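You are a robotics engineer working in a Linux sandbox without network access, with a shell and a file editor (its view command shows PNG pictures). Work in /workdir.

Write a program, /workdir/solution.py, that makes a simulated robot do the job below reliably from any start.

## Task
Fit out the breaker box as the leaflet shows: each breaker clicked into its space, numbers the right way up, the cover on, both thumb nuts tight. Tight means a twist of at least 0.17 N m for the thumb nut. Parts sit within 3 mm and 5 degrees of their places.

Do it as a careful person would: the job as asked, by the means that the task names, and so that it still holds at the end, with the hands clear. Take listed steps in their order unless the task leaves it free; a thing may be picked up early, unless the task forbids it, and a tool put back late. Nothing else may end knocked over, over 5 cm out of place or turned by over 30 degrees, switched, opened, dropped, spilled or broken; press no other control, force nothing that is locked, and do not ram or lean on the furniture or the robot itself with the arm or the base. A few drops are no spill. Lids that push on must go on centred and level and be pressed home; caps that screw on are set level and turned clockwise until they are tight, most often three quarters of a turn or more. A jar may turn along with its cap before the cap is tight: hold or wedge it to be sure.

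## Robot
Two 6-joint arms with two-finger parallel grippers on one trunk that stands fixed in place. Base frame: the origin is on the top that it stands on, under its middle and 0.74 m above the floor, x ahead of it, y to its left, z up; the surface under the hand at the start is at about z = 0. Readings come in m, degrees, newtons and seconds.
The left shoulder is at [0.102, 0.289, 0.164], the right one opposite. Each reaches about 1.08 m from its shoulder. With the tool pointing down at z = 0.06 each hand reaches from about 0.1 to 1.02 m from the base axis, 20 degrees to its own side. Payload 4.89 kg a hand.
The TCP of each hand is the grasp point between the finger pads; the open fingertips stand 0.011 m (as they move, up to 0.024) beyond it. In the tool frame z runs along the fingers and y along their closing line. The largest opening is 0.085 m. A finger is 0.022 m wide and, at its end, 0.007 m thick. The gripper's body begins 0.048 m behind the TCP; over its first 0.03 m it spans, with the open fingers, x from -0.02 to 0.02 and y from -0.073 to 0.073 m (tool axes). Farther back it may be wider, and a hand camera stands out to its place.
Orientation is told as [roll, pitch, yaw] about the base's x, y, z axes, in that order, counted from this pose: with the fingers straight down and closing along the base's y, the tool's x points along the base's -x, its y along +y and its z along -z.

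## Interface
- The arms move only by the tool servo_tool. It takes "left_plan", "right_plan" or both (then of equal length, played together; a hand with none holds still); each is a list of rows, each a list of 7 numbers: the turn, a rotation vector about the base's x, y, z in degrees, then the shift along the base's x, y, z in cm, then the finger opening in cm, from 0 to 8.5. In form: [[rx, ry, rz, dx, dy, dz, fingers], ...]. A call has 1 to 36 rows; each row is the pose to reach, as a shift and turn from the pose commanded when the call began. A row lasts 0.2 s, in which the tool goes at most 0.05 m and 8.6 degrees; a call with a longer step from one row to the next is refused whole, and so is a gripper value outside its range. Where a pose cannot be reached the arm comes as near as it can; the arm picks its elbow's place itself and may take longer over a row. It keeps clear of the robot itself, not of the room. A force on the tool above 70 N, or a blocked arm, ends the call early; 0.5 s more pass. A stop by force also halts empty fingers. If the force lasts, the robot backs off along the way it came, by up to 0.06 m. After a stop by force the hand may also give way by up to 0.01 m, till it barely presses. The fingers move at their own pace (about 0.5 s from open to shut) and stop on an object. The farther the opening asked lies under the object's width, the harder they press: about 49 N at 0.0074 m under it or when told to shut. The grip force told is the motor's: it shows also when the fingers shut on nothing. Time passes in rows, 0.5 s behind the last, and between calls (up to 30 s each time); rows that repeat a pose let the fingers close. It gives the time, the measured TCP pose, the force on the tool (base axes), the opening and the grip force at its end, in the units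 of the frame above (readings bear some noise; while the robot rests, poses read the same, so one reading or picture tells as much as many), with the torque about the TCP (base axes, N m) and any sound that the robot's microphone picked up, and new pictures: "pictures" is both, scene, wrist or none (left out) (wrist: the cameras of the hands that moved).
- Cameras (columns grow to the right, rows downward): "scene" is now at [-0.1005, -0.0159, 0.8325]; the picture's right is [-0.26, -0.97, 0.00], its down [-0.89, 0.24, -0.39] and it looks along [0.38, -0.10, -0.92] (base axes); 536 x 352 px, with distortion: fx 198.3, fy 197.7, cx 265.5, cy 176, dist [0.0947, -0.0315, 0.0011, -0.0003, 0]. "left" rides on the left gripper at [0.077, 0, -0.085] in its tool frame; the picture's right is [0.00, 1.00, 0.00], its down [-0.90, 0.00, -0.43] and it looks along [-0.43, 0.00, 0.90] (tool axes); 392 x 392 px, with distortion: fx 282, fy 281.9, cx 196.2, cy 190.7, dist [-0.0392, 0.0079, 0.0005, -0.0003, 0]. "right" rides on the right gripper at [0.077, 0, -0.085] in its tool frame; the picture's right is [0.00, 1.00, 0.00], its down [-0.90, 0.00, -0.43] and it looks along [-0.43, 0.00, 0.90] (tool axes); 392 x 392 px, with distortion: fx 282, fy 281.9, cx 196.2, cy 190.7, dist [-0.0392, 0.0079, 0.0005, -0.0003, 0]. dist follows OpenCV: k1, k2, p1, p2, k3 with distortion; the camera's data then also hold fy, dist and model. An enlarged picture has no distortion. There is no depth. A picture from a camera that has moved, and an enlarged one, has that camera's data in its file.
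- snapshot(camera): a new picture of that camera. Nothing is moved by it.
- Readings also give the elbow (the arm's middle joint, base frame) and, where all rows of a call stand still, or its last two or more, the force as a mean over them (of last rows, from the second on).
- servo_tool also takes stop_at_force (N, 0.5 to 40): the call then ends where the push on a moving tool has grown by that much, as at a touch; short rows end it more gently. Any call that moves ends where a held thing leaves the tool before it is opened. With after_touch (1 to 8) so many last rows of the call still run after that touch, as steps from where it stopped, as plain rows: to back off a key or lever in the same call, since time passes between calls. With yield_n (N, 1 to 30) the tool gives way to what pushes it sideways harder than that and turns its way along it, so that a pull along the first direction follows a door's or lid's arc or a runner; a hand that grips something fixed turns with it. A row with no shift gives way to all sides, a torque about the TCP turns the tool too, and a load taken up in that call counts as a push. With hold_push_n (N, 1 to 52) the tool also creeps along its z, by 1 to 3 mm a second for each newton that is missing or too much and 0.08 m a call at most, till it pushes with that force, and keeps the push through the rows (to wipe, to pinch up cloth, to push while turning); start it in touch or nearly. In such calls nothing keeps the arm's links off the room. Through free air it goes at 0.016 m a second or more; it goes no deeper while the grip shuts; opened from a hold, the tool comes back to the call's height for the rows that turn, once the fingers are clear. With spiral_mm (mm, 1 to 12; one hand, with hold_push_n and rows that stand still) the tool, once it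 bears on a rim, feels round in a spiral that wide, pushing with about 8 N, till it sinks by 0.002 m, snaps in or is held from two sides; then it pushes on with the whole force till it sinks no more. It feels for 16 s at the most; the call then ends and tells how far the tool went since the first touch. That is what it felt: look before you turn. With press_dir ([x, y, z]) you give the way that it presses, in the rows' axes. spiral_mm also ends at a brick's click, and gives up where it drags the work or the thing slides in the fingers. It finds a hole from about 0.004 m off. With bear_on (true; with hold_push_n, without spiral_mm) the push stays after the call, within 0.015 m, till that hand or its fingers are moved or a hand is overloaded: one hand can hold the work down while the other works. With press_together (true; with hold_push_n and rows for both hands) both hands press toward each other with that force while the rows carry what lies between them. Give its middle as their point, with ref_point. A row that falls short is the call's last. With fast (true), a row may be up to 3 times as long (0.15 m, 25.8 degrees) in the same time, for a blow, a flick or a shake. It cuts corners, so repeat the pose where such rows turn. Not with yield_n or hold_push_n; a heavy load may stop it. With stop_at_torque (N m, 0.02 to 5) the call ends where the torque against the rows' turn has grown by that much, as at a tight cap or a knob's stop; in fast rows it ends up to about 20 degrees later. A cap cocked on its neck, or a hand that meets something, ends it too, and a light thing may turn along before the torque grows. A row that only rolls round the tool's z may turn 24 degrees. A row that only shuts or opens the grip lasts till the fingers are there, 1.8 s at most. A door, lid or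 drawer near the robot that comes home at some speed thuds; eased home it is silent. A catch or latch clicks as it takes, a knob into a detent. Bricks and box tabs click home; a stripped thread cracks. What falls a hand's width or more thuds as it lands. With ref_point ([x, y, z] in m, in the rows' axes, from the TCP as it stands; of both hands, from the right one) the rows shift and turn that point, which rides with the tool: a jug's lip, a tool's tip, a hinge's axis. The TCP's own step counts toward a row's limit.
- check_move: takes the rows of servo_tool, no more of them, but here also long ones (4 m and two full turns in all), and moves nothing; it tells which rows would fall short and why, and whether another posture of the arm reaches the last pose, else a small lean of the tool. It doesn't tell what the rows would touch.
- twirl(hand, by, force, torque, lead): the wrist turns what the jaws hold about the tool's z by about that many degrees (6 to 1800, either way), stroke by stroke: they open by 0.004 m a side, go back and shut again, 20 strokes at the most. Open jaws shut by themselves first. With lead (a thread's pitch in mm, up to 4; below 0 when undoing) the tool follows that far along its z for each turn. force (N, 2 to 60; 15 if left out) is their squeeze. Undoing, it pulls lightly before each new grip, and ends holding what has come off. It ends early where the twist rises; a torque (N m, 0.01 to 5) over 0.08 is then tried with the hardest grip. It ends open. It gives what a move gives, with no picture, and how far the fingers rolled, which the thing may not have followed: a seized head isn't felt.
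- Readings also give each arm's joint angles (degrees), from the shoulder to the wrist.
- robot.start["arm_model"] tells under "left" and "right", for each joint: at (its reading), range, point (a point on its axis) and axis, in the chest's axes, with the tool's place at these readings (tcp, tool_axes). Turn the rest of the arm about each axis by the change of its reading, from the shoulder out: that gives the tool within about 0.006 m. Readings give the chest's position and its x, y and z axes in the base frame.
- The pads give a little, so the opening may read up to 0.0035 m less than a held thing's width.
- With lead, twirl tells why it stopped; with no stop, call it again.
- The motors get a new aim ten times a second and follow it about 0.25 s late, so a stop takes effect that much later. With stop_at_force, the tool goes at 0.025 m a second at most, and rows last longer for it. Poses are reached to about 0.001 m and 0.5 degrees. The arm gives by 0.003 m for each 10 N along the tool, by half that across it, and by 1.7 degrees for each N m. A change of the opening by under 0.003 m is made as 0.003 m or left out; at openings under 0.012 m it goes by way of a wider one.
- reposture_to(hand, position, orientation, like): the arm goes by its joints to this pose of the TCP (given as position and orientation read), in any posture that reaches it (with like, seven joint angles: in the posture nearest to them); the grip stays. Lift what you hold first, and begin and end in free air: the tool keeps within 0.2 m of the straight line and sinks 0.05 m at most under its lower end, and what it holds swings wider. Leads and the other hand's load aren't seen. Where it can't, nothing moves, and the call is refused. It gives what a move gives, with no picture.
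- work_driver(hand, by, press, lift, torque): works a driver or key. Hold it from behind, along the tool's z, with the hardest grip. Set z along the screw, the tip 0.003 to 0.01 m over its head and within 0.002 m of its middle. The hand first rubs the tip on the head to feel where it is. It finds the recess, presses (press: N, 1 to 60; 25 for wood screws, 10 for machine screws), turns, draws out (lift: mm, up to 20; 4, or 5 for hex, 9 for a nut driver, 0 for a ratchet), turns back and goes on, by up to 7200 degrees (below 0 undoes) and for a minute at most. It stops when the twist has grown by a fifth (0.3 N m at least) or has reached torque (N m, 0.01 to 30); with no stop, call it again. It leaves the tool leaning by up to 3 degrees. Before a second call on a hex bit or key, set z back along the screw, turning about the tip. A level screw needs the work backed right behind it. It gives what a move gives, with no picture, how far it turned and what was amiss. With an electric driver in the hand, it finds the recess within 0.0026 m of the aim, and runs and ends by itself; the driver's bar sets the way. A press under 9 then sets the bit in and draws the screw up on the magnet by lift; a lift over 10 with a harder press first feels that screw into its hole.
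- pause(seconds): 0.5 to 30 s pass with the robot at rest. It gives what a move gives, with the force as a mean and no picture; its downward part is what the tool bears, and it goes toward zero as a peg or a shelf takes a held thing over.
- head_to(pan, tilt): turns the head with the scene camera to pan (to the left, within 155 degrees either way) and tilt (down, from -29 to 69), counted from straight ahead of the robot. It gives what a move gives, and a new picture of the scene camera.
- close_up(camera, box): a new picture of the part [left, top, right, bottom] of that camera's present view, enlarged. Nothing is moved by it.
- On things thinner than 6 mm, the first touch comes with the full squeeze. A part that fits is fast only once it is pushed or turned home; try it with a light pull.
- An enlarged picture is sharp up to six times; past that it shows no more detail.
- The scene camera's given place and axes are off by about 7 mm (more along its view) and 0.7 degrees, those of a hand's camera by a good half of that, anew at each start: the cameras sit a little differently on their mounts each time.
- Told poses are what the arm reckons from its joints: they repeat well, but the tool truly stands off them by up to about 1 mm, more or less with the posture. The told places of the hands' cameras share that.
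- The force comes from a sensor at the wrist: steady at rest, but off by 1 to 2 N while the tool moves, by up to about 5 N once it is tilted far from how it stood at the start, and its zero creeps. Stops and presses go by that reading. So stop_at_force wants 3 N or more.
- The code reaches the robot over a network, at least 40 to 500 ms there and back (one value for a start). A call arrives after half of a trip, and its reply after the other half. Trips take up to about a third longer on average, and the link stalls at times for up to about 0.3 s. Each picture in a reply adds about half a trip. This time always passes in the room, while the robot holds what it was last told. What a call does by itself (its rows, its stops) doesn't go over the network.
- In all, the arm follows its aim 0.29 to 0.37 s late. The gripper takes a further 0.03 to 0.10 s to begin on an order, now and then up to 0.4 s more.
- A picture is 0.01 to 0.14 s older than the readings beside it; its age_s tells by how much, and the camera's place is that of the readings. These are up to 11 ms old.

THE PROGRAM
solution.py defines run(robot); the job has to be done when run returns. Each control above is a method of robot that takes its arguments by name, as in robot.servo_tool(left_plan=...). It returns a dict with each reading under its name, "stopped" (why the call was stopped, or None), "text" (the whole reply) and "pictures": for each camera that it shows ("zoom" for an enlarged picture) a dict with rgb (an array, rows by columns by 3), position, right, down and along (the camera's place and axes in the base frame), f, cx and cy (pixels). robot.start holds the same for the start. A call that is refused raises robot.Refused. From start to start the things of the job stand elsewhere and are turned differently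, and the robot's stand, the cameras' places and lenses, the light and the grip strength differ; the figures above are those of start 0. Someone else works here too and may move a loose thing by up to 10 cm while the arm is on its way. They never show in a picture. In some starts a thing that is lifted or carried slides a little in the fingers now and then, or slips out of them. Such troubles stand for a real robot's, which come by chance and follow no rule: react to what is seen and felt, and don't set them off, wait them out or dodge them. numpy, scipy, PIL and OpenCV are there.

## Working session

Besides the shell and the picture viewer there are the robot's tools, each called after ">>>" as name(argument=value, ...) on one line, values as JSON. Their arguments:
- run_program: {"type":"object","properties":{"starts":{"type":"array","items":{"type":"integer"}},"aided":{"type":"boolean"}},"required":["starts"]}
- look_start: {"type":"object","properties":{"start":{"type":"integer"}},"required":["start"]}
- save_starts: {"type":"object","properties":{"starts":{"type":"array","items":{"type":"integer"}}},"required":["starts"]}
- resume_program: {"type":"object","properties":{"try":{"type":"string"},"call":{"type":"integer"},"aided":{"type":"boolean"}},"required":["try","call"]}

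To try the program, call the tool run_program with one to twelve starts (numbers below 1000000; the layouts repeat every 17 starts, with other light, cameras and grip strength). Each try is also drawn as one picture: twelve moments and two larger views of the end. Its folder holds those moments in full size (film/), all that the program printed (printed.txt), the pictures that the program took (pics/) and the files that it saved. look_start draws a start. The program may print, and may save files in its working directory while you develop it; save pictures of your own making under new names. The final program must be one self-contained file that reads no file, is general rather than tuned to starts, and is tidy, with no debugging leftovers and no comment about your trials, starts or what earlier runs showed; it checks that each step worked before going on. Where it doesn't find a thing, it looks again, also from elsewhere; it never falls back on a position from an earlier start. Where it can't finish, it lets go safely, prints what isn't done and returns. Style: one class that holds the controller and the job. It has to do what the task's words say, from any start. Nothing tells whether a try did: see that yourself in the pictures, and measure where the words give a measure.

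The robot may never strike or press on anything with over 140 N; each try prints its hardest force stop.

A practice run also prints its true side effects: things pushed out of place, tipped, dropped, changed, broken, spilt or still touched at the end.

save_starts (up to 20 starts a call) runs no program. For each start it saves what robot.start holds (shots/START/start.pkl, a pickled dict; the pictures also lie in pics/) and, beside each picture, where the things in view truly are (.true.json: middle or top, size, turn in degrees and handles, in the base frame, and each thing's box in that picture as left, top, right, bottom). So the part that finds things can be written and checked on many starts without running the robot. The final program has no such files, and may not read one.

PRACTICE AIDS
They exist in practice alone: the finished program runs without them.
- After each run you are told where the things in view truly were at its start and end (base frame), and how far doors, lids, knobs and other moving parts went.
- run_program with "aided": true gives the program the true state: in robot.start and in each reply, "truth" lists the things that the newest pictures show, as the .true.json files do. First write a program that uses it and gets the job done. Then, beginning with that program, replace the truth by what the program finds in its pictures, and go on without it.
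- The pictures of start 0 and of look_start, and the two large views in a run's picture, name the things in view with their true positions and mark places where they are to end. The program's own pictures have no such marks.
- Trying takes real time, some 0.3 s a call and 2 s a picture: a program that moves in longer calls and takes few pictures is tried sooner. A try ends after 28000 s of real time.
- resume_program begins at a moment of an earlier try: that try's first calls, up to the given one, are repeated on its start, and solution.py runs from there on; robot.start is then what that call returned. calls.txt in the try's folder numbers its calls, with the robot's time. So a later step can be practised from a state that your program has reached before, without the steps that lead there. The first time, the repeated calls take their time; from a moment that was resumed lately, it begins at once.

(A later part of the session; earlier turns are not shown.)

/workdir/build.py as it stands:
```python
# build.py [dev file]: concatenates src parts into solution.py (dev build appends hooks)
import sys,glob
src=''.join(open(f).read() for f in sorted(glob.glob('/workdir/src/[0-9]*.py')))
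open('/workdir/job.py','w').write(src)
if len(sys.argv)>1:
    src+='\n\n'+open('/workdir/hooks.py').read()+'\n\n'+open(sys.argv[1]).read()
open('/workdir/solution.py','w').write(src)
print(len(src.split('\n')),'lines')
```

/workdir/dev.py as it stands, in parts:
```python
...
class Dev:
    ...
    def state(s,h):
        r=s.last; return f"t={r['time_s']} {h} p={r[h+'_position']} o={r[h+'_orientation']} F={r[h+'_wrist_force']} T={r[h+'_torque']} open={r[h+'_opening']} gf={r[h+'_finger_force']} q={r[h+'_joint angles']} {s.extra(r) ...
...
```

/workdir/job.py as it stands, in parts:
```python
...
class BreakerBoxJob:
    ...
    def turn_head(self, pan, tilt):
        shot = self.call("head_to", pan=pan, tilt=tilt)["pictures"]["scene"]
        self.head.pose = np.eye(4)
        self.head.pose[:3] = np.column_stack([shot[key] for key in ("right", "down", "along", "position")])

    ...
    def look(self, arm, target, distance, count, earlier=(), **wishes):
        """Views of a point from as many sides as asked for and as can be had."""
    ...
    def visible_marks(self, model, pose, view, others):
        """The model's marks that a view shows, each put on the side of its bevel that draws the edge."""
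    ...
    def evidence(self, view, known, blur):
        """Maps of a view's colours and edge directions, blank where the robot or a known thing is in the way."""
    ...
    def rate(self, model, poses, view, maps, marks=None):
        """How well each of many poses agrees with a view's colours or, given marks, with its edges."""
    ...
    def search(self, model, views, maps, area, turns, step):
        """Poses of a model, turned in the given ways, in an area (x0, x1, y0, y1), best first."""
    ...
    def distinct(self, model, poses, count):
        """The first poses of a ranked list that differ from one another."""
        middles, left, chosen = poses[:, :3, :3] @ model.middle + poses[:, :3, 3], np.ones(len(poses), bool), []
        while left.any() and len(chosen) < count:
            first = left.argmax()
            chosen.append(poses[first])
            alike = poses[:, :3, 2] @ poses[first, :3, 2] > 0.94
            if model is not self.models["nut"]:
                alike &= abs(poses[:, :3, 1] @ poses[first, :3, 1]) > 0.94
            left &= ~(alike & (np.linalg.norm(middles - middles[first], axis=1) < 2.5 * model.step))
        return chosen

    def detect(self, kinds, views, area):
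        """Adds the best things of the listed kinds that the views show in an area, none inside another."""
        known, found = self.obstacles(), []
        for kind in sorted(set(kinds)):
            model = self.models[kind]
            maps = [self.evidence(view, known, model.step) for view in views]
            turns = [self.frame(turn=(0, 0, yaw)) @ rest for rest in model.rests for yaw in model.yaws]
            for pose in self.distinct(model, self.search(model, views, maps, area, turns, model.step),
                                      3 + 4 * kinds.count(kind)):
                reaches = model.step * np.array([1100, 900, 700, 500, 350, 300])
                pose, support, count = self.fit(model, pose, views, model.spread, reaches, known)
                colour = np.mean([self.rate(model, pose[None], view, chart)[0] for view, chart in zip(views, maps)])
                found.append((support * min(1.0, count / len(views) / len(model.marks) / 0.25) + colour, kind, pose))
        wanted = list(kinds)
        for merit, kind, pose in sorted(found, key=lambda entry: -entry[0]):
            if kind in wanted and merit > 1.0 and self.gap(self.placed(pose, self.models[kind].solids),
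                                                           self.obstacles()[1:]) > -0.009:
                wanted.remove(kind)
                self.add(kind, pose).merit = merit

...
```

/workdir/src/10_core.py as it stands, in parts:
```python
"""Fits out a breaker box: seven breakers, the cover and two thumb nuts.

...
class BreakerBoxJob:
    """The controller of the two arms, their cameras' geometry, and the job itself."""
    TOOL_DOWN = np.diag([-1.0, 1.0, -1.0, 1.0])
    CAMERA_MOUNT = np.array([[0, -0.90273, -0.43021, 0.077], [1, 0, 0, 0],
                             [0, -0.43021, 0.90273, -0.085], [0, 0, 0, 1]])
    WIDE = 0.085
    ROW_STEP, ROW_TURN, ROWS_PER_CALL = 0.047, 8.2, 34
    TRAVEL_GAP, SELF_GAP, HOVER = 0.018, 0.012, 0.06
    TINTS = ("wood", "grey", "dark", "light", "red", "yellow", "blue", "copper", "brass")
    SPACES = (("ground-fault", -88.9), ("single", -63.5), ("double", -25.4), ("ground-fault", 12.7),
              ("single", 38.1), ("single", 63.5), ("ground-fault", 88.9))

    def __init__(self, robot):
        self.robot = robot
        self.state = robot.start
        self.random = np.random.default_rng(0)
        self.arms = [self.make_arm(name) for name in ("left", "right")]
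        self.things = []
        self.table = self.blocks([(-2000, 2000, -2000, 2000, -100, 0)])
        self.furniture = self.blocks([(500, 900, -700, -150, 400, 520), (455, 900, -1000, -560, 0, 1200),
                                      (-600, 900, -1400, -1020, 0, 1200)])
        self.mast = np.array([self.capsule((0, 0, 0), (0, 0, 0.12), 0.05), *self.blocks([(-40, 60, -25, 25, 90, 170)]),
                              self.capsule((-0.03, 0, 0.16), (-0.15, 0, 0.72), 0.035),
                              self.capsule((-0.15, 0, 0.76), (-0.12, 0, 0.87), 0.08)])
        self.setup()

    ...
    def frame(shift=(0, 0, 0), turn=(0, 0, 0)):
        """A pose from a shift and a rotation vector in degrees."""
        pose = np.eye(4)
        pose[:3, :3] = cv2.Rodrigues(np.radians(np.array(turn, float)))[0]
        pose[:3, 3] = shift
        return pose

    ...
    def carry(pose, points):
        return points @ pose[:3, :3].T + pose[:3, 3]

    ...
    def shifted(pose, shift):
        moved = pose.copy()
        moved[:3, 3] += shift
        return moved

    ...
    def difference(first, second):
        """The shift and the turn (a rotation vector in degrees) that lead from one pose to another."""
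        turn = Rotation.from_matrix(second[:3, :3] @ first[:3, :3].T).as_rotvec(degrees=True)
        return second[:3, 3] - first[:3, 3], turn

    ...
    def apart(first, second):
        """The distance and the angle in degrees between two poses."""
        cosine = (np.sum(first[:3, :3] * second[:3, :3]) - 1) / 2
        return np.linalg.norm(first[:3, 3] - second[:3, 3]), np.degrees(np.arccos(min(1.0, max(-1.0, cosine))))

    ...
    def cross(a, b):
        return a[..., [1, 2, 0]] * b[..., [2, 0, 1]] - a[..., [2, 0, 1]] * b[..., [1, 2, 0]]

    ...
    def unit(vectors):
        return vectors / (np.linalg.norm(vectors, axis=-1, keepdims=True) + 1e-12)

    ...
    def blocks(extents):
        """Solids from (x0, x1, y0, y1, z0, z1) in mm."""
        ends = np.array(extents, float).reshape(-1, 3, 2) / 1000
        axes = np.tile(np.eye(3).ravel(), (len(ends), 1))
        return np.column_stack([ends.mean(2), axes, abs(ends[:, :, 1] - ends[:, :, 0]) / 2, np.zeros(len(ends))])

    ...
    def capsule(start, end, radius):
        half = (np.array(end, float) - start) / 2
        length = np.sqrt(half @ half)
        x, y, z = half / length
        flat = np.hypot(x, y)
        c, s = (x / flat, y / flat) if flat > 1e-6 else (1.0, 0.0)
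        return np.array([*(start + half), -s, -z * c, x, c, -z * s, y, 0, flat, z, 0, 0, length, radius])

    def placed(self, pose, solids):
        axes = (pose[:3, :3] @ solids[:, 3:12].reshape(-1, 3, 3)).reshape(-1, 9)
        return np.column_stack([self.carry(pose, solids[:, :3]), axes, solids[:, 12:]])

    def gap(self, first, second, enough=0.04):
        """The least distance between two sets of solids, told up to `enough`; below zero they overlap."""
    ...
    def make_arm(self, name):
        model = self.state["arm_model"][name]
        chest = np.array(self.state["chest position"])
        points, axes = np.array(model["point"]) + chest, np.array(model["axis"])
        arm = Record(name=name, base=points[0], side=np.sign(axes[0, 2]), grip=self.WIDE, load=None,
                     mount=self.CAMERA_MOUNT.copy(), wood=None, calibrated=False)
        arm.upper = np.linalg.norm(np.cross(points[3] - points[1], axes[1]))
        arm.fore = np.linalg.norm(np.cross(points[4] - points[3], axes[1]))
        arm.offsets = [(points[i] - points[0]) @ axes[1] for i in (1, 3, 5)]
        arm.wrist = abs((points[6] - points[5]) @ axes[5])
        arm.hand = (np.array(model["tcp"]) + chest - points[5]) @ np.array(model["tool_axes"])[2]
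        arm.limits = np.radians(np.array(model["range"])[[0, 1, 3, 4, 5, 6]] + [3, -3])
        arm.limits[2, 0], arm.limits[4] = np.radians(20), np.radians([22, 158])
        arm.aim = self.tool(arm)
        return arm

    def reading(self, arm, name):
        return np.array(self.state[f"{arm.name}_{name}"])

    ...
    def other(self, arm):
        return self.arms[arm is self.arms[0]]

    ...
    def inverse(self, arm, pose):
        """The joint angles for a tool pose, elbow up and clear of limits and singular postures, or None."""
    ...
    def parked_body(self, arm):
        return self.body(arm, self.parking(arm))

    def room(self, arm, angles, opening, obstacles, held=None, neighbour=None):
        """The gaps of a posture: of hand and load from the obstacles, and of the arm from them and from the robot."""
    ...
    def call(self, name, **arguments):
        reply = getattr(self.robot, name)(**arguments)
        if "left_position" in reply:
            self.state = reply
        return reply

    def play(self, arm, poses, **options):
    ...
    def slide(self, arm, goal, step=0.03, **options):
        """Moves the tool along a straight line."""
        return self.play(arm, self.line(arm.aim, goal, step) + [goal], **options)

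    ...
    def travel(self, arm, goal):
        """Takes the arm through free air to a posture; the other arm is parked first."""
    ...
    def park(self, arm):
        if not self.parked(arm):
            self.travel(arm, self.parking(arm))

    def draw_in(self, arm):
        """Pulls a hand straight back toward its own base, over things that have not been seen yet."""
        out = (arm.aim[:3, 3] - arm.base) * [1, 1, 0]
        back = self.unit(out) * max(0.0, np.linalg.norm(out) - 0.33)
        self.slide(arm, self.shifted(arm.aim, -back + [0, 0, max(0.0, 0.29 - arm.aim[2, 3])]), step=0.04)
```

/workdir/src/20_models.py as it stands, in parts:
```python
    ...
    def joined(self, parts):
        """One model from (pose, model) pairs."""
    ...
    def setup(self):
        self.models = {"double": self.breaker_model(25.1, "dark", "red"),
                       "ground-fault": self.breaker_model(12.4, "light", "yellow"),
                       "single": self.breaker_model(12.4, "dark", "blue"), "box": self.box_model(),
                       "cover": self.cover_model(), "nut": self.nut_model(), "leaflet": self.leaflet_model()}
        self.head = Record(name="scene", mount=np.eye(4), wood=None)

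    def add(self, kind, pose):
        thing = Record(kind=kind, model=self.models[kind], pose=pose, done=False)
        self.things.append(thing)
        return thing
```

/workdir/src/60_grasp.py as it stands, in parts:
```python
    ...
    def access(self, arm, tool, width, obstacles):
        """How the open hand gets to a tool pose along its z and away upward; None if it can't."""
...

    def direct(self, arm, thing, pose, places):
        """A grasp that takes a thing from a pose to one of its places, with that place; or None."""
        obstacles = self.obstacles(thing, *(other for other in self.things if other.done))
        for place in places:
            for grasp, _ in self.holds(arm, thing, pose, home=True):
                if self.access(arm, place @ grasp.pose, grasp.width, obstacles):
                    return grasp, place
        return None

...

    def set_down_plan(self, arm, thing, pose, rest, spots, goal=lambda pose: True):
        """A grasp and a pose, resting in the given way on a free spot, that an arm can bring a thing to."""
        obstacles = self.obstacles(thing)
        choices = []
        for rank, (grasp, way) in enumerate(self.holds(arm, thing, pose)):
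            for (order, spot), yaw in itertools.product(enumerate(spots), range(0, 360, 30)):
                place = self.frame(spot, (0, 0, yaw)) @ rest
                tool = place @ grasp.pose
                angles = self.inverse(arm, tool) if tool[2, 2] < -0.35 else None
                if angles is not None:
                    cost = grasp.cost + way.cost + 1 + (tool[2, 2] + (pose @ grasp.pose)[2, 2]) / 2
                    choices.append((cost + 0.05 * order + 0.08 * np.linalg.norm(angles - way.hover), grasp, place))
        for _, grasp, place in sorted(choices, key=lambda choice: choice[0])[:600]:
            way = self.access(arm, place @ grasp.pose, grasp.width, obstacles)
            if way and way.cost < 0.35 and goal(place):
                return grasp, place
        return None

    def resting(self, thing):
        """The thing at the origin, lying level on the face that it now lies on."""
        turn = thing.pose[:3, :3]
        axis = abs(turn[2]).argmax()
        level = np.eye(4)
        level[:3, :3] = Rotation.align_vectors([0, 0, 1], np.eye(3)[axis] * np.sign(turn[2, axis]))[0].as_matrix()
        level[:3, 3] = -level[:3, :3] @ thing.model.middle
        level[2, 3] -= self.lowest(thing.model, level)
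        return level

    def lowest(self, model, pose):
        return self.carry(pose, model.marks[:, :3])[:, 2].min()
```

```bash
cd /workdir && cat > src/50_find.py <<'E'

    # ------------------------------------------------------------------ finding the things

    def middle(self, thing):
        return self.carry(thing.pose, thing.model.middle)

    def lowest(self, model, pose):
        return self.carry(pose, model.marks[:, :3])[:, 2].min()

    def forget(self, *things):
        self.things = [thing for thing in self.things if not any(thing is other for other in things)]

    def loose(self, *kinds):
        """The known parts that are neither fitted nor held."""
        return [thing for thing in self.things if thing.kind in (kinds or self.PARTS) and thing.seat is None
                and not any(arm.load and arm.load.thing is thing for arm in self.arms)]

    def missing(self, kinds):
        """The parts of these kinds whose whereabouts aren't known."""
        return [kind for kind in dict.fromkeys(kinds)
                for _ in range(self.PARTS.get(kind, 1) - sum(thing.kind == kind for thing in self.things))]

    def distinct(self, model, poses, count):
        """The first poses of a ranked list that differ from one another."""
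        middles, left, chosen = poses[:, :3, :3] @ model.middle + poses[:, :3, 3], np.ones(len(poses), bool), []
        while left.any() and len(chosen) < count:
            first = left.argmax()
            chosen.append(poses[first])
            alike = poses[:, :3, 2] @ poses[first, :3, 2] > 0.94
            if model is not self.models["nut"]:
                alike &= abs(poses[:, :3, 1] @ poses[first, :3, 1]) > 0.94
            left &= ~(alike & (np.linalg.norm(middles - middles[first], axis=1) < 2.5 * model.step))
        return chosen

    def settled(self, model, pose):
        """A fitted pose put right: a nut that is nearly level is level, and nothing lies under the table's top."""
        if model is self.models["nut"] and pose[2, 2] > 0.97:
            top = self.carry(pose, np.array([0, 0, 0.016]))
            pose = self.frame(top - [0, 0, 0.016])
        return self.shifted(pose, (0, 0, max(0.0, -self.lowest(model, pose))))

    def detect(self, kinds, views, area):
        """Adds the best things of the listed kinds that the views show in an area, none inside another."""
        known, found, added = self.obstacles(), [], []
        for kind in sorted(set(kinds)):
            model = self.models[kind]
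            maps = [self.evidence(view, known, model.step) for view in views]
            turns = [self.frame(turn=(0, 0, yaw)) @ rest for rest in model.rests for yaw in model.yaws]
            for pose in self.distinct(model, self.search(model, views, maps, area, turns, model.step),
                                      3 + 4 * kinds.count(kind)):
                reaches = model.step * np.array([1100, 900, 700, 500, 350, 300])
                pose, support, count = self.fit(model, pose, views, model.spread, reaches, known)
                if count > 0.2 * len(model.marks):
                    colour = np.average([self.rate(model, pose[None], *seen)[0] for seen in zip(views, maps)], weights=[
                        1 + len(self.visible_marks(model, pose, view, known)) for view in views])
                    found.append((min(support + colour, 3 * support), kind, self.settled(model, pose)))
        wanted = list(kinds)
        for merit, kind, pose in sorted(found, key=lambda entry: -entry[0]):
            solids = self.placed(pose, self.models[kind].solids)
            if kind in wanted and merit > 1.15 and self.gap(solids, self.obstacles()[1:]) > -0.009:
                wanted.remove(kind)
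                added.append(self.add(kind, pose))
                added[-1].merit = merit
        return added

    def overview(self, area, height=0.0):
        """A view of an area from the head, with both arms out of the way."""
        for arm in self.arms:
            self.park(arm)
        return self.picture(self.head, np.array(list(itertools.product(area[:2], area[2:], (0, height)))))

    def nearer_arm(self, point):
        return self.arms[int(point[1] < 0)]

    def find(self, kinds, first):
        """Looks for the missing parts of these kinds all over the table: with the head, then with the hands."""
        areas = sorted(self.AREAS.values(), key=lambda area: area is not self.AREAS[first])
        for thorough, area in itertools.product((False, True), areas):
            wanted = self.missing(kinds)
            if not wanted:
                return
            views = [self.overview(area)]
            guesses = self.detect(wanted, views, area)
            if thorough or sum(thing.kind in self.BREAKERS for thing in guesses) > 1:
                corners = [(area[0], area[2], 0), (area[1], area[3], 0)]
                points = np.array(corners if thorough else [self.middle(thing) for thing in guesses])
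                centre = (points.min(0) + points.max(0)) / 2
                views += self.look(self.nearer_arm(centre), centre, 0.38, 3)
                self.forget(*guesses)
                for _ in range(2):
                    self.detect(self.missing(kinds), views, area)

    def refit(self, thing, views):
        """Fits a part anew to close views. Tells whether they confirm it; None if they show too little of it."""
        model, others = thing.model, self.obstacles(thing)
        pose, support, count = self.fit(model, thing.pose, views, model.spread, (6, 5, 4, 3, 2, 1.5), others)
        if count < 0.25 * len(model.marks) * len(views):
            return None
        pose, support, _ = max((self.fit(model, pose @ self.frame(turn=(0, 0, end)), views, model.spread,
                                         (2, 1.5, 1.2), others)
                                for end in ((0, 180) if thing.kind in self.BREAKERS else (0,))),
                               key=lambda result: result[1])
        if support < 0.55:
            return False
        thing.pose, thing.views = self.settled(model, pose), views
        return True

    def inspect(self, arm, thing):
        """Looks at a part and what lies around it from close by. Tells whether it is where it was thought to be."""
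        centre = self.middle(thing)
        views = self.look(arm, centre, 0.17 + 1.1 * np.linalg.norm(thing.model.solids[:, 12:14], axis=1).max(), 2)
        if not views:
            raise RuntimeError(f"the {arm.name} hand can't get a view of the {thing.kind}")
        nearby = [other for other in self.loose() if np.linalg.norm(self.middle(other) - centre) < 0.15]
        verdicts = [(other, self.refit(other, views)) for other in nearby]
        gone = [other for other, verdict in verdicts if verdict is False or (verdict is None and other is thing)]
        self.forget(*gone)
        self.detect([other.kind for other in gone], views, np.repeat(centre[:2], 2) + [-0.13, 0.13, -0.13, 0.13])
        thing.inspected = arm
        return not any(other is thing for other in gone)

    # ------------------------------------------------------------------ keeping track of the box

    def fitted(self):
        return [thing for thing in self.things if thing.seat is not None]

    def assembly(self):
        """The box with all that has been fitted, as one model, and the solids of everything else."""
        parts = [(np.eye(4), self.box.model)] + [(thing.seat, thing.model) for thing in self.fitted()]
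        held = [self.placed(self.tool(arm) @ arm.load.pose, arm.load.thing.model.solids)
                for arm in self.arms if arm.load]
        return self.joined(parts), np.vstack([self.obstacles(self.box, *self.fitted()), *held])

    def move_box(self, pose):
        self.box.pose = pose
        for thing in self.fitted():
            thing.pose = pose @ thing.seat

    def seek_box(self, views, reach, turn):
        """The best rough pose of the box within some distance and degrees of where it was."""
        model, others = self.assembly()
        maps = [self.evidence(view, others, 0.008) for view in views]
        level = self.shifted(self.box.pose, self.box.pose[:3, 3] * [-1, -1, 0])
        area = np.repeat(self.box.pose[:2, 3], 2) + reach * np.array([-1, 1, -1, 1])
        turns = [self.frame(turn=(0, 0, yaw)) @ level for yaw in range(-turn, turn + 1, 2)]
        return self.search(model, views, maps, area, turns, 0.003 + reach / 40)[0]

    def calibrate(self, arm):
        """Measures the box and the mount of a hand's camera together, from views all round."""
        views = self.look(arm, self.box.pose[:3, 3] + [0, 0, 0.02], 0.29, 5, sight_angle=15, tool_angle=55)
        for last in (len(views), 1) if len(views) > 2 else ():
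            arm.mount = self.CAMERA_MOUNT.copy()
            pose, support, _ = self.fit(self.box.model, self.seek_box(views[-last:], 0.025, 4), views,
                                        (15, 15, 3, 0.3, 0.3, 3), (11, 9, 7, 5, 4, 3, 2, 1.5, 1.5), camera=arm)
            if support > 0.74:
                self.move_box(self.frame(pose[:3, 3], (0, 0, np.degrees(np.arctan2(pose[1, 0], pose[0, 0])))))
                return True
        arm.mount = self.CAMERA_MOUNT.copy()
        return False

    def calibrate_head(self, rough):
        """Corrects the head camera's pose by the box, which it saw at a rough pose and the hands have measured."""
        view = self.overview(self.AREAS["middle"])
        eye = self.eye(view)
        seen, true = (self.unit(pose[:3, 3] - eye[:3, 3]) @ eye[:3, :3] for pose in (rough, self.box.pose))
        self.head.mount = self.frame(turn=np.degrees(self.cross(seen, true)))
        if self.fit(self.box.model, self.box.pose, [view], [0.01] * 6, (6, 5, 4, 3, 2, 2), camera=self.head)[1] < 0.7:
            self.head.mount = np.eye(4)

    def check_box(self, view):
        """Brings the box's pose up to date from one view of a hand."""
        model, others = self.assembly()
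        pose, support, _ = self.fit(model, self.box.pose, [view], (2, 2, 0.02, 0.002, 0.002, 1), (3, 2, 1.5, 1.2),
                                    others)
        if support < 0.55:
            pose, support, _ = self.fit(model, self.seek_box([view], 0.11, 40), [view], (8, 8, 0.02, 0.002, 0.002, 3),
                                        (8, 6, 4, 3, 2, 1.5), others)
        if support < 0.55:
            raise RuntimeError("the box isn't in sight")
        self.move_box(pose)

    def survey(self):
        """Finds the leaflet, the box and the parts, and calibrates the cameras."""
        for arm in self.arms:
            self.draw_in(arm)
        for (pan, tilt), name in itertools.product(((0, 66), (0, 60), (15, 63)), ("middle", "left", "right")):
            self.turn_head(pan, tilt)
            self.forget(*self.things)
            self.detect(["leaflet"], [self.overview((0.3, 0.7, -0.35, 0.35), 0.3)], (0.3, 0.65, -0.3, 0.3))
            for self.box in self.detect(["box"], [self.overview(self.AREAS[name])], self.AREAS[name]):
                rough = self.box.pose
                if all(self.calibrate(arm) for arm in self.arms[::-1]):
                    self.calibrate_head(rough)
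                    self.find(["cover", "nut"], "right")
                    self.find(self.BREAKERS, "left")
                    return self.map_table()
        raise RuntimeError("the box wasn't found")

    def map_table(self):
        """Notes how far the table surely reaches, and where the boards under the parts make it uneven."""
        points = np.vstack([self.carry(thing.pose, thing.model.marks[:, :3]) for thing in self.things]
                           + [arm.base + [0, 0.06 * np.sign(arm.base[1]), 0] for arm in self.arms])
        self.surface = np.column_stack([points.min(0), points.max(0)])[:2].ravel() + [0.04, -0.01, 0.04, -0.04]
        if self.loose(*self.BREAKERS):
            points = np.vstack([self.carry(thing.pose, thing.model.marks[:, :3])
                                for thing in self.loose(*self.BREAKERS)]) * 1000
            low, high = points.min(0) - 10, points.max(0) + 10
            self.uneven.append(self.blocks([(low[0], high[0], low[1], high[1], 0, 9)]))
        for cover in self.loose("cover"):
            floor = self.shifted(cover.pose, (0, 0, -cover.pose[2, 3]))
            rack = self.blocks([(-110, 110, -147, 88, 0, 9), (-72, -58, -80, 80, 0, 21), (58, 72, -80, 80, 0, 21)])
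            self.furniture = np.vstack([self.furniture, self.placed(floor, rack)])
E
python - <<'E'
p='/workdir/src/60_grasp.py'; s=open(p).read()
i=s.index('\n    def lowest'); s=s[:i]
s=s.replace("obstacles = self.obstacles(thing, *(other for other in self.things if other.done))","obstacles = self.obstacles(thing, *self.fitted())")
i=s.index('    def direct('); k=s.index('    def set_down_plan')
s=s[:i]+'''    def direct(self, arm, thing, pose, seats):
        """A grasp that takes a thing from a pose to one of its seats in the box, with that seat; or None."""
        obstacles, holds = self.obstacles(thing, *self.fitted()), self.holds(arm, thing, pose, home=True)
        for seat, (grasp, _) in itertools.product(seats, holds):
            if self.access(arm, self.box.pose @ seat @ grasp.pose, grasp.width, obstacles):
                return grasp, seat
        return None

    def free_spots(self, thing):
        """Some points on the bare table, the roomiest and nearest first, where a thing can be set down."""
        solids = np.vstack([self.obstacles(thing)[1:], self.mast, *(self.parked_body(arm)[:1] for arm in self.arms),
                            *self.uneven])
        spots, size = [], np.linalg.norm(thing.model.solids[:, 12:14], axis=1).max()
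        for x, y in itertools.product(np.arange(*self.surface[:2], 0.02), np.arange(*self.surface[2:], 0.02)):
            space = self.gap(self.capsule((x, y, 0), (x, y, 0.1), size)[None], solids, 0.05)
            if space > 0.012:
                space += self.gap(self.capsule((x, y, 0.24), (x, y, 0.3), 0.15)[None], solids, 0.05)
                spots.append((np.linalg.norm(self.middle(thing)[:2] - (x, y)) - 4 * space, x, y))
        chosen = []
        for _, x, y in sorted(spots):
            if all(np.hypot(x - other[0], y - other[1]) > 0.05 for other in chosen):
                chosen.append((x, y, 0))
        return chosen[:4]

'''+s[k:]
i=s.index('    def set_down_plan'); k=s.index('    def resting')
s=s[:i]+'''    def set_downs(self, arm, thing, pose, rest, spots, holds=None):
        """Yields grasps with poses on free spots, resting in the given way, that an arm can bring a thing to."""
        obstacles, choices = self.obstacles(thing), []
        for grasp, way in holds or self.holds(arm, thing, pose):
            for (order, spot), yaw in itertools.product(enumerate(spots), range(0, 360, 30)):
                place = self.frame(spot, (0, 0, yaw)) @ rest
                tool = place @ grasp.pose
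                angles = self.inverse(arm, tool) if tool[2, 2] < -0.35 else None
                if angles is not None:
                    cost = grasp.cost + way.cost + 1 + (tool[2, 2] + (pose @ grasp.pose)[2, 2]) / 2
                    choices.append((cost + 0.05 * order + 0.08 * np.linalg.norm(angles - way.hover), grasp, place))
        for _, grasp, place in sorted(choices, key=lambda choice: choice[0])[:800]:
            way = self.access(arm, place @ grasp.pose, grasp.width, obstacles)
            if way and way.cost < 0.35:
                yield grasp, place

'''+s[k:]
s+='''
    def plan(self, things, seats):
        """The next move toward seating one of some like parts: to its seat, upright, or to where there is room."""
        pairs = sorted(itertools.product(self.arms, things), key=lambda pair: (
            pair[1].failures, pair[0] is not self.nearer_arm(self.middle(pair[1])), pair[1].inspected is None))
        for arm, thing in pairs:
            found = self.direct(arm, thing, thing.pose, seats) if thing.pose[2, 2] > 0.96 else None
            if found:
                return Record(arm=arm, thing=thing, grasp=found[0], seat=found[1], place=None)

        def seatable(thing, pose):
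            return any(self.direct(arm, thing, pose, seats) for arm in self.arms)

        def raisable(thing, pose):
            return any(self.set_downs(self.nearer_arm(pose[:3, 3]), thing, pose, np.eye(4), [pose[:3, 3] * [1, 1, 0]]))

        blockers = sorted((other for other in self.loose(*self.BREAKERS) if not any(other is t for t in things)),
                          key=lambda other: min(self.apart(other.pose, thing.pose)[0] for thing in things))
        moves = [(arm, thing, np.eye(4), seatable) for arm, thing in pairs]
        moves += [(arm, thing, self.resting(thing), raisable) for arm, thing in pairs]
        moves += [(arm, other, rest, lambda *_: True) for other in blockers if not other.moved
                  for rest in (np.eye(4), self.resting(other)) for arm in self.arms]
        for arm, thing, rest, useful in moves:
            options = self.set_downs(arm, thing, thing.pose, rest, self.free_spots(thing))
            for grasp, place in itertools.islice(options, 24):
                if useful(thing, place):
                    return Record(arm=arm, thing=thing, grasp=grasp, seat=None, place=place)
        raise RuntimeError(f"no hand can take hold of the {things[0].kind}")
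'''
open(p,'w').write(s)
p='/workdir/src/20_models.py'; s=open(p).read()
s=s.replace("pose=pose, done=False)","pose=pose, seat=None, views=[], inspected=None,\n                       moved=False, failures=0)")
open(p,'w').write(s)
p='/workdir/src/10_core.py'; s=open(p).read()
s=s.replace('''("ground-fault", 88.9))

''','''("ground-fault", 88.9))
    BREAKERS = ("double", "ground-fault", "single")
    PARTS = {"double": 1, "ground-fault": 3, "single": 3, "cover": 1, "nut": 2}
    AREAS = {"left": (0.0, 0.58, 0.0, 0.56), "middle": (0.03, 0.6, -0.3, 0.3), "right": (-0.08, 0.52, -0.6, -0.05)}

''')
s=s.replace("self.things = []\n","self.things, self.box, self.surface, self.uneven = [], None, None, []\n")
s=s.replace("wood=None, calibrated=False)","wood=None)")
open(p,'w').write(s)
E
cat > src/70_handle.py <<'E'

    # ------------------------------------------------------------------ handling the parts

    def holding(self, arm):
        width = arm.load.grasp.width
        return max(width - 0.005, 0.0012) < self.reading(arm, "opening") < width + 0.003

    def pick(self, arm, thing, grasp):
        """Takes a part, after a last look at it from just above, and lifts it."""
        way = self.access(arm, thing.pose @ grasp.pose, grasp.width, self.obstacles(thing))
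        if way is None:
            raise RuntimeError(f"the way to the {thing.kind} isn't free")
        arm.grip = way.opening
        self.travel(arm, way.hover)
        view, others = self.picture(arm), self.obstacles(thing)
        pose, support, count = self.fit(thing.model, thing.pose, [view], (1, 1, 0.3, 0.2, 0.2, 1), (2.5, 2, 1.5), others)
        if count > 20 and (support < 0.45 or self.apart(pose, thing.pose)[0] > 0.003):
            raise RuntimeError(f"the {thing.kind} has been moved")
        goal = thing.pose @ grasp.pose
        if self.slide(arm, goal, stop_at_force=7):
            if self.apart(self.tool(arm), goal)[0] > 0.006:
                raise RuntimeError(f"a finger met something on its way to the {thing.kind}")
            self.slide(arm, arm.aim @ self.frame((0, 0, -0.004)))
        self.set_grip(arm, 0)
        pose = np.linalg.inv(self.tool(arm)) @ thing.pose
        arm.load = Record(thing=thing, grasp=grasp, pose=self.between_pads(pose, grasp))
        if not self.holding(arm):
            arm.load, arm.grip = None, way.opening
            raise RuntimeError(f"the fingers missed the {thing.kind}")
        self.slide(arm, self.shifted(arm.aim, (0, 0, self.HOVER)), step=0.015)
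        self.check_load(arm, self.picture(arm))

    def between_pads(self, pose, grasp):
        """A thing's pose in the tool once the pads have centred and squared it."""
        ideal = np.linalg.inv(grasp.pose)
        shift, turn = self.difference(ideal, pose)
        return self.frame(ideal[:3, 3] + shift * [1, 0, 1], turn * [0, 1, 0]) @ self.shifted(ideal, -ideal[:3, 3])

    def check_load(self, arm, view):
        """Measures how the load sits in the fingers, where it may have slid along the pads or turned between them."""
        load, tool = arm.load, self.tool(arm)
        if not self.holding(arm):
            raise RuntimeError(f"the {load.thing.kind} has slipped out")

        def refit(pose, reaches):
            return self.fit(load.thing.model, tool @ pose, [view], (2, 0.1, 2, 0.1, 3, 0.1), reaches,
                            axes=tool[:3, :3])

        best = refit(load.pose, (2.5, 2, 1.5, 1.2, 1, 1))
        if best[1] < 0.65:
            slips = [self.frame((x, 0, z), (0, turn, 0)) @ load.pose for x, z, turn in
                     itertools.product((-0.005, 0, 0.005), (0, 0.005), (-16, -8, 0, 8, 16))]
            best = max([best] + [refit(pose, (4, 3, 2, 1.5, 1, 1)) for pose in slips], key=lambda result: result[1])
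        if best[1] > 0.45:
            load.pose = np.linalg.inv(tool) @ best[0]

    def let_go(self, arm, spare=0.012):
        """Opens the fingers and draws them back along their length."""
        load = arm.load
        load.thing.pose, load.thing.inspected = self.tool(arm) @ load.pose, None
        self.set_grip(arm, load.grasp.width + spare)
        arm.load = None
        self.slide(arm, arm.aim @ self.frame((0, 0, -self.HOVER)), step=0.02)

    def set_down(self, arm, place):
        """Stands the load on the table at a pose, feeling for the touch."""
        def tool(height):
            return self.shifted(place @ np.linalg.inv(arm.load.pose), (0, 0, height))

        self.travel(arm, self.inverse(arm, tool(0.04)))
        self.check_load(arm, self.picture(arm))
        self.slide(arm, tool(0.018))
        self.slide(arm, tool(-0.006), step=0.003, stop_at_force=4)
        arm.load.thing.moved = True
        self.let_go(arm)

    def line_up(self, arm, seat, height):
        """Brings the load over its seat in the box, by pictures of both. Gives the tool's pose when it is home."""
        def home():
            return self.box.pose @ seat @ np.linalg.inv(arm.load.pose)

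        for _ in range(4):
            self.travel(arm, self.inverse(arm, self.shifted(home(), (0, 0, height))))
            view = self.picture(arm)
            self.check_load(arm, view)
            self.check_box(view)
            distance, angle = self.apart(arm.aim, self.shifted(home(), (0, 0, height)))
            if distance < 0.004 and angle < 3:
                return home()
        raise RuntimeError(f"the {arm.load.thing.kind} can't be lined up with its place")

    def height_over(self, arm, home):
        return self.tool(arm)[2, 3] - home[2, 3]

    def plug_breaker(self, arm, seat):
        """Lowers a breaker between its neighbours onto the bus and presses it till it clicks."""
        home = self.line_up(arm, seat, 0.08)
        self.slide(arm, self.shifted(home, (0, 0, 0.068)))
        nudges = [(0, 0), (0.8, 0), (-0.8, 0), (0, 1.2), (0, -1.2), (1.6, 0), (-1.6, 0), (0, 2.4), (0, -2.4)]
        for x, y in nudges:
            aim = self.shifted(home, self.box.pose[:3, :3] @ (x, y, 0) / 1000)
            self.slide(arm, self.shifted(aim, (0, 0, self.height_over(arm, home) + 0.002)))
            self.slide(arm, self.shifted(aim, (0, 0, -0.004)), step=0.004, stop_at_force=8)
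            if self.height_over(arm, home) < 0.005:
                break
            self.slide(arm, self.shifted(arm.aim, (0, 0, 0.004)))
        else:
            raise RuntimeError("the breaker doesn't enter its space")
        touch = self.tool(arm)
        for depth in (0.006, 0.010, 0.014, 0.017):
            if "snap" not in self.heard:
                self.slide(arm, self.shifted(touch, (0, 0, -depth)), step=0.002)
        self.slide(arm, self.shifted(touch, (0, 0, 0.0)))
        if "snap" not in self.heard:
            raise RuntimeError("the breaker doesn't click in")

    def lay_cover(self, arm, seat):
        """Lowers the cover over the breakers, the held end first so that the slot finds its way along them."""
        home = self.line_up(arm, seat, 0.04)
        self.slide(arm, self.shifted(home, (0, 0, 0.025)))
        self.slide(arm, self.shifted(home, (0, 0, -0.002)), step=0.002, stop_at_force=4)

    def screw_nut(self, arm, seat):
        """Sets a nut on its stud and turns it till it is tight."""
        home = self.line_up(arm, seat, 0.03)
        self.slide(arm, self.shifted(home, (0, 0, 0.016)))
        self.slide(arm, self.shifted(home, (0, 0, -0.002)), step=0.002, stop_at_force=4)
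E
cat > src/80_job.py <<'E'

    # ------------------------------------------------------------------ the job

    def make_move(self, move):
        """Carries out a planned move. Tells whether it has seated the part."""
        arm, thing = move.arm, move.thing
        self.pick(arm, thing, move.grasp)
        if move.seat is None:
            self.set_down(arm, move.place)
            return False
        self.heard = ""
        {"cover": self.lay_cover, "nut": self.screw_nut}.get(thing.kind, self.plug_breaker)(arm, move.seat)
        self.let_go(arm, 0.008)
        thing.seat = move.seat
        self.move_box(self.box.pose)
        return True

    def recover(self):
        """After a mishap: empties the hands and draws them clear."""
        for arm in self.arms:
            arm.aim = self.tool(arm)
            if arm.load and self.holding(arm):
                thing, grasp = arm.load.thing, arm.load.grasp
                self.slide(arm, self.shifted(arm.aim, (0, 0, max(0.0, 0.17 - arm.aim[2, 3]))), step=0.015)
                thing.pose = self.tool(arm) @ arm.load.pose
                way = Record(cost=0, hover=self.angles(arm))
                for _, place in itertools.islice(self.set_downs(arm, thing, thing.pose, self.resting(thing),
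                                                                self.free_spots(thing), [(grasp, way)]), 1):
                    self.set_down(arm, place)
            elif arm.load:
                self.forget(arm.load.thing)
                arm.load = None
            if not arm.load and arm.aim[2, 3] < 0.15:
                self.set_grip(arm, arm.grip)
                self.slide(arm, arm.aim @ self.frame((0, 0, -self.HOVER)), step=0.02)

    def install(self, kind, seats):
        """Fits one part of a kind into one of the given seats, moving it or its neighbours first where need be."""
        mishaps, move = 0, None
        for _ in range(40):
            try:
                self.find(self.BREAKERS if kind in self.BREAKERS else [kind], "left" if kind in self.BREAKERS else "right")
                if not self.loose(kind):
                    raise RuntimeError(f"no {kind} is to be seen")
                move = self.plan(self.loose(kind), seats)
                if move.thing.inspected is not move.arm:
                    self.inspect(move.arm, move.thing)
                elif self.make_move(move):
                    return
            except (RuntimeError, self.robot.Refused) as trouble:
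                self.mishap(trouble)
                mishaps += 1
                if move:
                    move.thing.inspected, move.thing.failures = None, move.thing.failures + 1
                self.recover()
                if mishaps > 6:
                    raise
        raise RuntimeError(f"the {kind} couldn't be brought to its place")

    def mishap(self, trouble):
        print(f"trying again: {trouble}")

    def steps(self):
        """The leaflet's steps in their order: a name, the kind of part, and its seats in the box's frame."""
        for kind in self.BREAKERS:
            for number, (wanted, x) in enumerate(self.SPACES, 1):
                if wanted == kind:
                    yield f"the {kind} breaker in space {number}", kind, [self.frame((x / 1000, 0, 0.011))]
        yield "the cover", "cover", [self.frame((0, 0, 0.055), (0, 0, yaw)) for yaw in (0, 180)]
        for name, y in (("the upper nut", 0.068), ("the lower nut", -0.068)):
            yield name, "nut", [self.frame((0, y, 0.057), (0, 0, yaw)) for yaw in range(0, 360, 45)]

    def work(self):
        left = list(self.steps())
        try:
            self.survey()
            while left:
                self.install(*left[0][1:])
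                left.pop(0)
        except (RuntimeError, self.robot.Refused) as trouble:
            print(f"Stopped, as {trouble}. Not done: {', '.join(step[0] for step in left)}.")


def run(robot):
    BreakerBoxJob(robot).work()
E
python - <<'E'
p='/workdir/src/10_core.py'; s=open(p).read()
s=s.replace('''            self.state = reply
        return reply''','''            self.state = reply
        self.heard += "".join(line for line in reply["text"].splitlines() if "heard" in line)
        return reply''')
s=s.replace("        self.state = robot.start\n","        self.state, self.heard = robot.start, \"\"\n")
open(p,'w').write(s)
E
cat > hooks.py <<'E'
import pickle, time, traceback, functools
np.set_printoptions(precision=4, suppress=True, linewidth=200)
LOG=open('log.txt','w')
def log(*a): print(*a,file=LOG,flush=True)
def r1(x,k=1): return np.round(np.array(x,float),k).tolist()
class Dev(BreakerBoxJob):
    nview=0; truth={}; ncall=0; verbose=False; quiet=0; t0=time.time()
    def now(self): return '[%d %.0fs]'%(self.ncall,self.state['time_s'])
    def call(self,name,**k):
        r=super().call(name,**k); self.ncall+=1
        e=[l for l in r['text'].split('\n') if not l.startswith(("left_","right_","chest","head","time_s","truth")) and "joints allow" not in l and l.strip()]
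        arm=[a for a in self.arms if a.name+'_plan' in k or k.get('hand')==a.name]
        odd=r.get('stopped') or (e and name not in('close_up','head_to','snapshot'))
        if arm and (odd or self.verbose):
            a=arm[0]; p=self.tool(a)[:3,3]; F=self.reading(a,'wrist_force')
            if self.box is not None and self.verbose: p=self.carry(np.linalg.inv(self.box.pose),p); F=F@self.box.pose[:3,:3]
            log('      *',self.now(),name,a.name,'p',r1(p*1000),'F',r1(F),'T',r1(self.reading(a,'torque'),2),'open',r1(self.reading(a,'opening')*1000),[x[:230] for x in e])
        if r.get('truth') and name in('close_up','head_to','snapshot'): self.truth=r['truth']
        return r
    def picture(self,camera,around=None):
        v=super().picture(camera,around); self.nview+=1; v.id=self.nview
        d=dict(camera=camera.name,mount=camera.mount,holder=v.holder,focal=v.focal,centre=v.centre,rgb=v.rgb,robot=v.robot,truth=self.truth,time=self.state['time_s'],wood=camera.wood,
               things=[(t.kind,t.pose,t.seat) for t in self.things],loads=[(a.name,a.load.thing.kind,a.load.pose) for a in self.arms if a.load])
        pickle.dump(d,open('v%03d.pkl'%v.id,'wb'))
        return v
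    def fit(self,*a,**k):
        r=super().fit(*a,**k); self.lastfits.append(r); return r
    lastfits=[]
    def sups(self): s=' '.join('%.2f/%d'%r[1:] for r in self.lastfits[:3])+(' best %.2f of %d'%(max(r[1] for r in self.lastfits),len(self.lastfits)) if len(self.lastfits)>3 else ''); self.lastfits=[]; return s
    def desc(self,t): return '%s@%s tilt %.0f'%(t.kind,r1(self.middle(t)*1000,0),np.degrees(np.arccos(np.clip(t.pose[2,2],-1,1))))
    def detect(self,kinds,views,area):
        r=super().detect(kinds,views,area)
        if kinds: log(self.now(),'detect',len(kinds),'v',[v.id for v in views],[self.desc(t)+' m%.2f'%t.merit for t in r])
        return r
    def calibrate(self,arm):
        self.lastfits=[]; r=super().calibrate(arm); log(self.now(),'calibrate',arm.name,r,self.sups(),r1(self.box.pose[:3,3]*1000),r1(np.degrees(np.arctan2(self.box.pose[1,0],self.box.pose[0,0])),2)); return r
    def refit(self,t,views):
        self.lastfits=[]; p=t.pose; r=super().refit(t,views); log('   refit',self.desc(t),r,self.sups(),'v',[v.id for v in views],'moved %.1f'%(1000*np.linalg.norm(self.middle(t)-self.carry(p,t.model.middle)))); return r
    def plan(self,things,seats):
        t=time.process_time(); m=super().plan(things,seats); T=m.thing.pose@m.grasp.pose
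        log(self.now(),'plan',m.arm.name,self.desc(m.thing),'w%.0f lean %.0f'%(m.grasp.width*1000,np.degrees(np.arccos(min(1,-T[2,2])))),'SEAT' if m.seat is not None else 'to %s lean %.0f up %.0f'%(r1(m.place[:2,3]*1000,0),np.degrees(np.arccos(min(1,-(m.place@m.grasp.pose)[2,2]))),m.place[2,2]),'cpu %.1f'%(time.process_time()-t)); return m
    def pick(self,arm,thing,grasp):
        self.lastfits=[]; super().pick(arm,thing,grasp)
    def set_grip(self,arm,o):
        if o==0: log('   hover',self.sups(),'v',self.nview)
        super().set_grip(arm,o)
    def check_load(self,arm,view):
        self.lastfits=[]; p=arm.load.pose; super().check_load(arm,view); d=self.difference(p,arm.load.pose); g=self.difference(np.linalg.inv(arm.load.grasp.pose),arm.load.pose)
        log('   load v%d'%view.id,self.sups(),'change',r1(d[0]*1000),r1(d[1]),'vs ideal',r1(g[0]*1000),r1(g[1]),'open',r1(self.reading(arm,'opening')*1000))
    def check_box(self,view):
        self.lastfits=[]; p=self.box.pose
        try: super().check_box(view)
        finally: d=self.difference(p,self.box.pose); log('   box v%d'%view.id,self.sups(),'change',r1(d[0]@p[:3,:3]*1000),r1(d[1][2],2))
    def loud(f):
        def g(self,*a):
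            self.verbose=True
            try: return getattr(BreakerBoxJob,f)(self,*a)
            finally: self.verbose=False
        return g
    plug_breaker=loud('plug_breaker'); lay_cover=loud('lay_cover'); screw_nut=loud('screw_nut')
    def mishap(self,t):
        log(self.now(),'MISHAP',t,self.sups(),'v',self.nview); print(self.now(),t)
    def install(self,kind,seats):
        log(self.now(),'=== install',kind,r1(seats[0][:3,3]*1000),'real %.0f'%(time.time()-self.t0))
        pickle.dump(dict(things=[(t.kind,t.pose,t.seat,t.moved) for t in self.things],mounts=[c.mount for c in (*self.arms,self.head)],wood=[c.wood for c in (*self.arms,self.head)],
            head=self.head.pose,surface=self.surface,uneven=self.uneven,furniture=self.furniture,nview=self.nview),open('state%04d.pkl'%self.ncall,'wb'))
        return super().install(kind,seats)
    def restore(self,f):
        d=pickle.load(open(f,'rb'))
        for k,p,s,m in d['things']:
            t=self.add(k,p); t.seat=s; t.moved=m
            if k=='box': self.box=t
        for c,m,w in zip((*self.arms,self.head),d['mounts'],d['wood']): c.mount=m; c.wood=w
        self.head.pose=d['head']; self.surface=d['surface']; self.uneven=d['uneven']; self.furniture=d['furniture']
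def run(robot):
    j=Dev(robot)
    try: j.work()
    except Exception: log(traceback.format_exc()); raise
    log(j.now(),'END real %.0f'%(time.time()-j.t0))
E
cat > tmp/t_brk.py <<'E'
_steps=Dev.steps
Dev.steps=lambda self:list(_steps(self))[:7]
E
python build.py tmp/t_brk.py && python -c "import solution"; rm -f log.txt
```

```text
1451 lines
```

>>> run_program(starts=[3,13])

```text
start 3: the program ran to its end; ended at 408 s after 216 calls; force stops 0; side effects: none; picture: runs/011_start3/film.png
truly, at the start (base frame, m): breaker box middle [0.264, -0.023, 0.034], turned 144.0 degrees; slotted steel cover middle [0.331, -0.344, 0.036], turned -101.0 degrees; ground-fault breaker middle [0.24, 0.171, 0.044], turned -84.0 degrees; single breaker middle [0.331, 0.348, 0.044], turned -84.0 degrees; ground-fault breaker middle [0.337, 0.291, 0.044], turned -84.0 degrees; single breaker middle [0.384, 0.172, 0.021], turned -74.0 degrees; single breaker middle [0.233, 0.232, 0.044], turned -84.0 degrees; ground-fault breaker middle [0.344, 0.234, 0.044], turned -84.0 degrees; thumb nut middle [0.211, -0.225, 0.017], turned 149.0 degrees; thumb nut middle [0.199, -0.342, 0.017], turned -32.0 degrees; leaflet middle [0.56, -0.05, 0.133], turned -90.0 degrees; cover board middle [0.302, -0.338, 0.012], turned -101.0 degrees; breaker board middle [0.286, 0.257, 0.005], turned -84.0 degrees; work light cord middle [0.819, -0.436, 0.052]
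truly, at the end (base frame, m): breaker box middle [0.264, -0.023, 0.034], turned 144.0 degrees; slotted steel cover middle [0.331, -0.344, 0.036], turned -101.0 degrees; ground-fault breaker middle [0.192, 0.029, 0.046], turned 144.0 degrees; single breaker middle [0.233, -0.001, 0.046], turned 143.0 degrees; double breaker middle [0.284, -0.038, 0.046], turned 144.0 degrees; ground-fault breaker middle [0.253, -0.016, 0.046], turned 143.0 degrees; single breaker middle [0.213, 0.014, 0.046], turned 144.0 degrees; single breaker middle [0.315, -0.061, 0.046], turned 144.0 degrees; ground-fault breaker middle [0.335, -0.076, 0.046], turned 144.0 degrees; thumb nut middle [0.211, -0.225, 0.017], turned 149.0 degrees; thumb nut middle [0.199, -0.342, 0.017], turned -32.0 degrees; breaker board middle [0.286, 0.257, 0.005], turned -84.0 degrees; leaflet middle [0.56, -0.05, 0.133], turned -90.0 degrees; cover board middle [0.302, -0.338, 0.012], turned -101.0 degrees

start 13: the program ran to its end; ended at 906 s after 318 calls; force stops 0; side effects: none; picture: runs/011_start13/film.png
truly, at the start (base frame, m): breaker box middle [0.313, 0.043, 0.034], turned 5.0 degrees; slotted steel cover middle [0.343, -0.291, 0.036], turned -91.0 degrees; ground-fault breaker middle [0.23, 0.18, 0.044], turned -90.0 degrees; single breaker middle [0.403, 0.387, 0.018], turned 43.0 degrees; double breaker middle [0.236, 0.393, 0.03], turned 90.0 degrees; ground-fault breaker middle [0.417, 0.271, 0.018], turned 0.0 degrees; single breaker middle [0.34, 0.174, 0.044], turned -90.0 degrees; single breaker middle [0.23, 0.242, 0.044], turned -90.0 degrees; ground-fault breaker middle [0.34, 0.231, 0.044], turned -90.0 degrees; thumb nut middle [0.123, -0.221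, 0.008], turned -31.0 degrees; thumb nut middle [0.221, -0.232, 0.017], turned -8.0 degrees; leaflet middle [0.56, -0.05, 0.133], turned -90.0 degrees; breaker board middle [0.285, 0.26, 0.005], turned -90.0 degrees
truly, at the end (base frame, m): breaker box middle [0.313, 0.044, 0.034], turned 5.0 degrees; slotted steel cover middle [0.343, -0.291, 0.036], turned -91.0 degrees; ground-fault breaker middle [0.326, 0.045, 0.046], turned 5.0 degrees; single breaker middle [0.403, 0.387, 0.018], turned 43.0 degrees; double breaker middle [0.288, 0.041, 0.046], turned 5.0 degrees; ground-fault breaker middle [0.607, 0.268, 0.012], turned -1.0 degrees; single breaker middle [0.34, 0.174, 0.044], turned -90.0 degrees; single breaker middle [0.23, 0.242, 0.044], turned -90.0 degrees; ground-fault breaker middle [0.225, 0.035, 0.046], turned 5.0 degrees; thumb nut middle [0.123, -0.221, 0.008], turned -31.0 degrees; thumb nut middle [0.221, -0.232, 0.017], turned -8.0 degrees; cover board middle [0.313, -0.29, 0.012], turned -91.0 degrees; leaflet middle [0.56, -0.05, 0.133], turned -90.0 degrees
[151 325s] the left arm stopped on its way: stopped in row 16 (left hand): the held thing left the tool; the commanded pose is now the measured one
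[165 361s] the left arm stopped on its way: stopped in row 18 (left hand): the held thing left the tool; the commanded pose is now the measured one
[194 458s] no ground-fault is to be seen
[225 569s] no ground-fault is to be seen
[256 681s] no ground-fault is to be seen
[287 793s] no ground-fault is to be seen
[318 906s] no ground-fault is to be seen
Stopped, as no ground-fault is to be seen. Not done: the ground-fault breaker in space 7, the single breaker in space 2, the single breaker in space 5, the single breaker in space 6.
```

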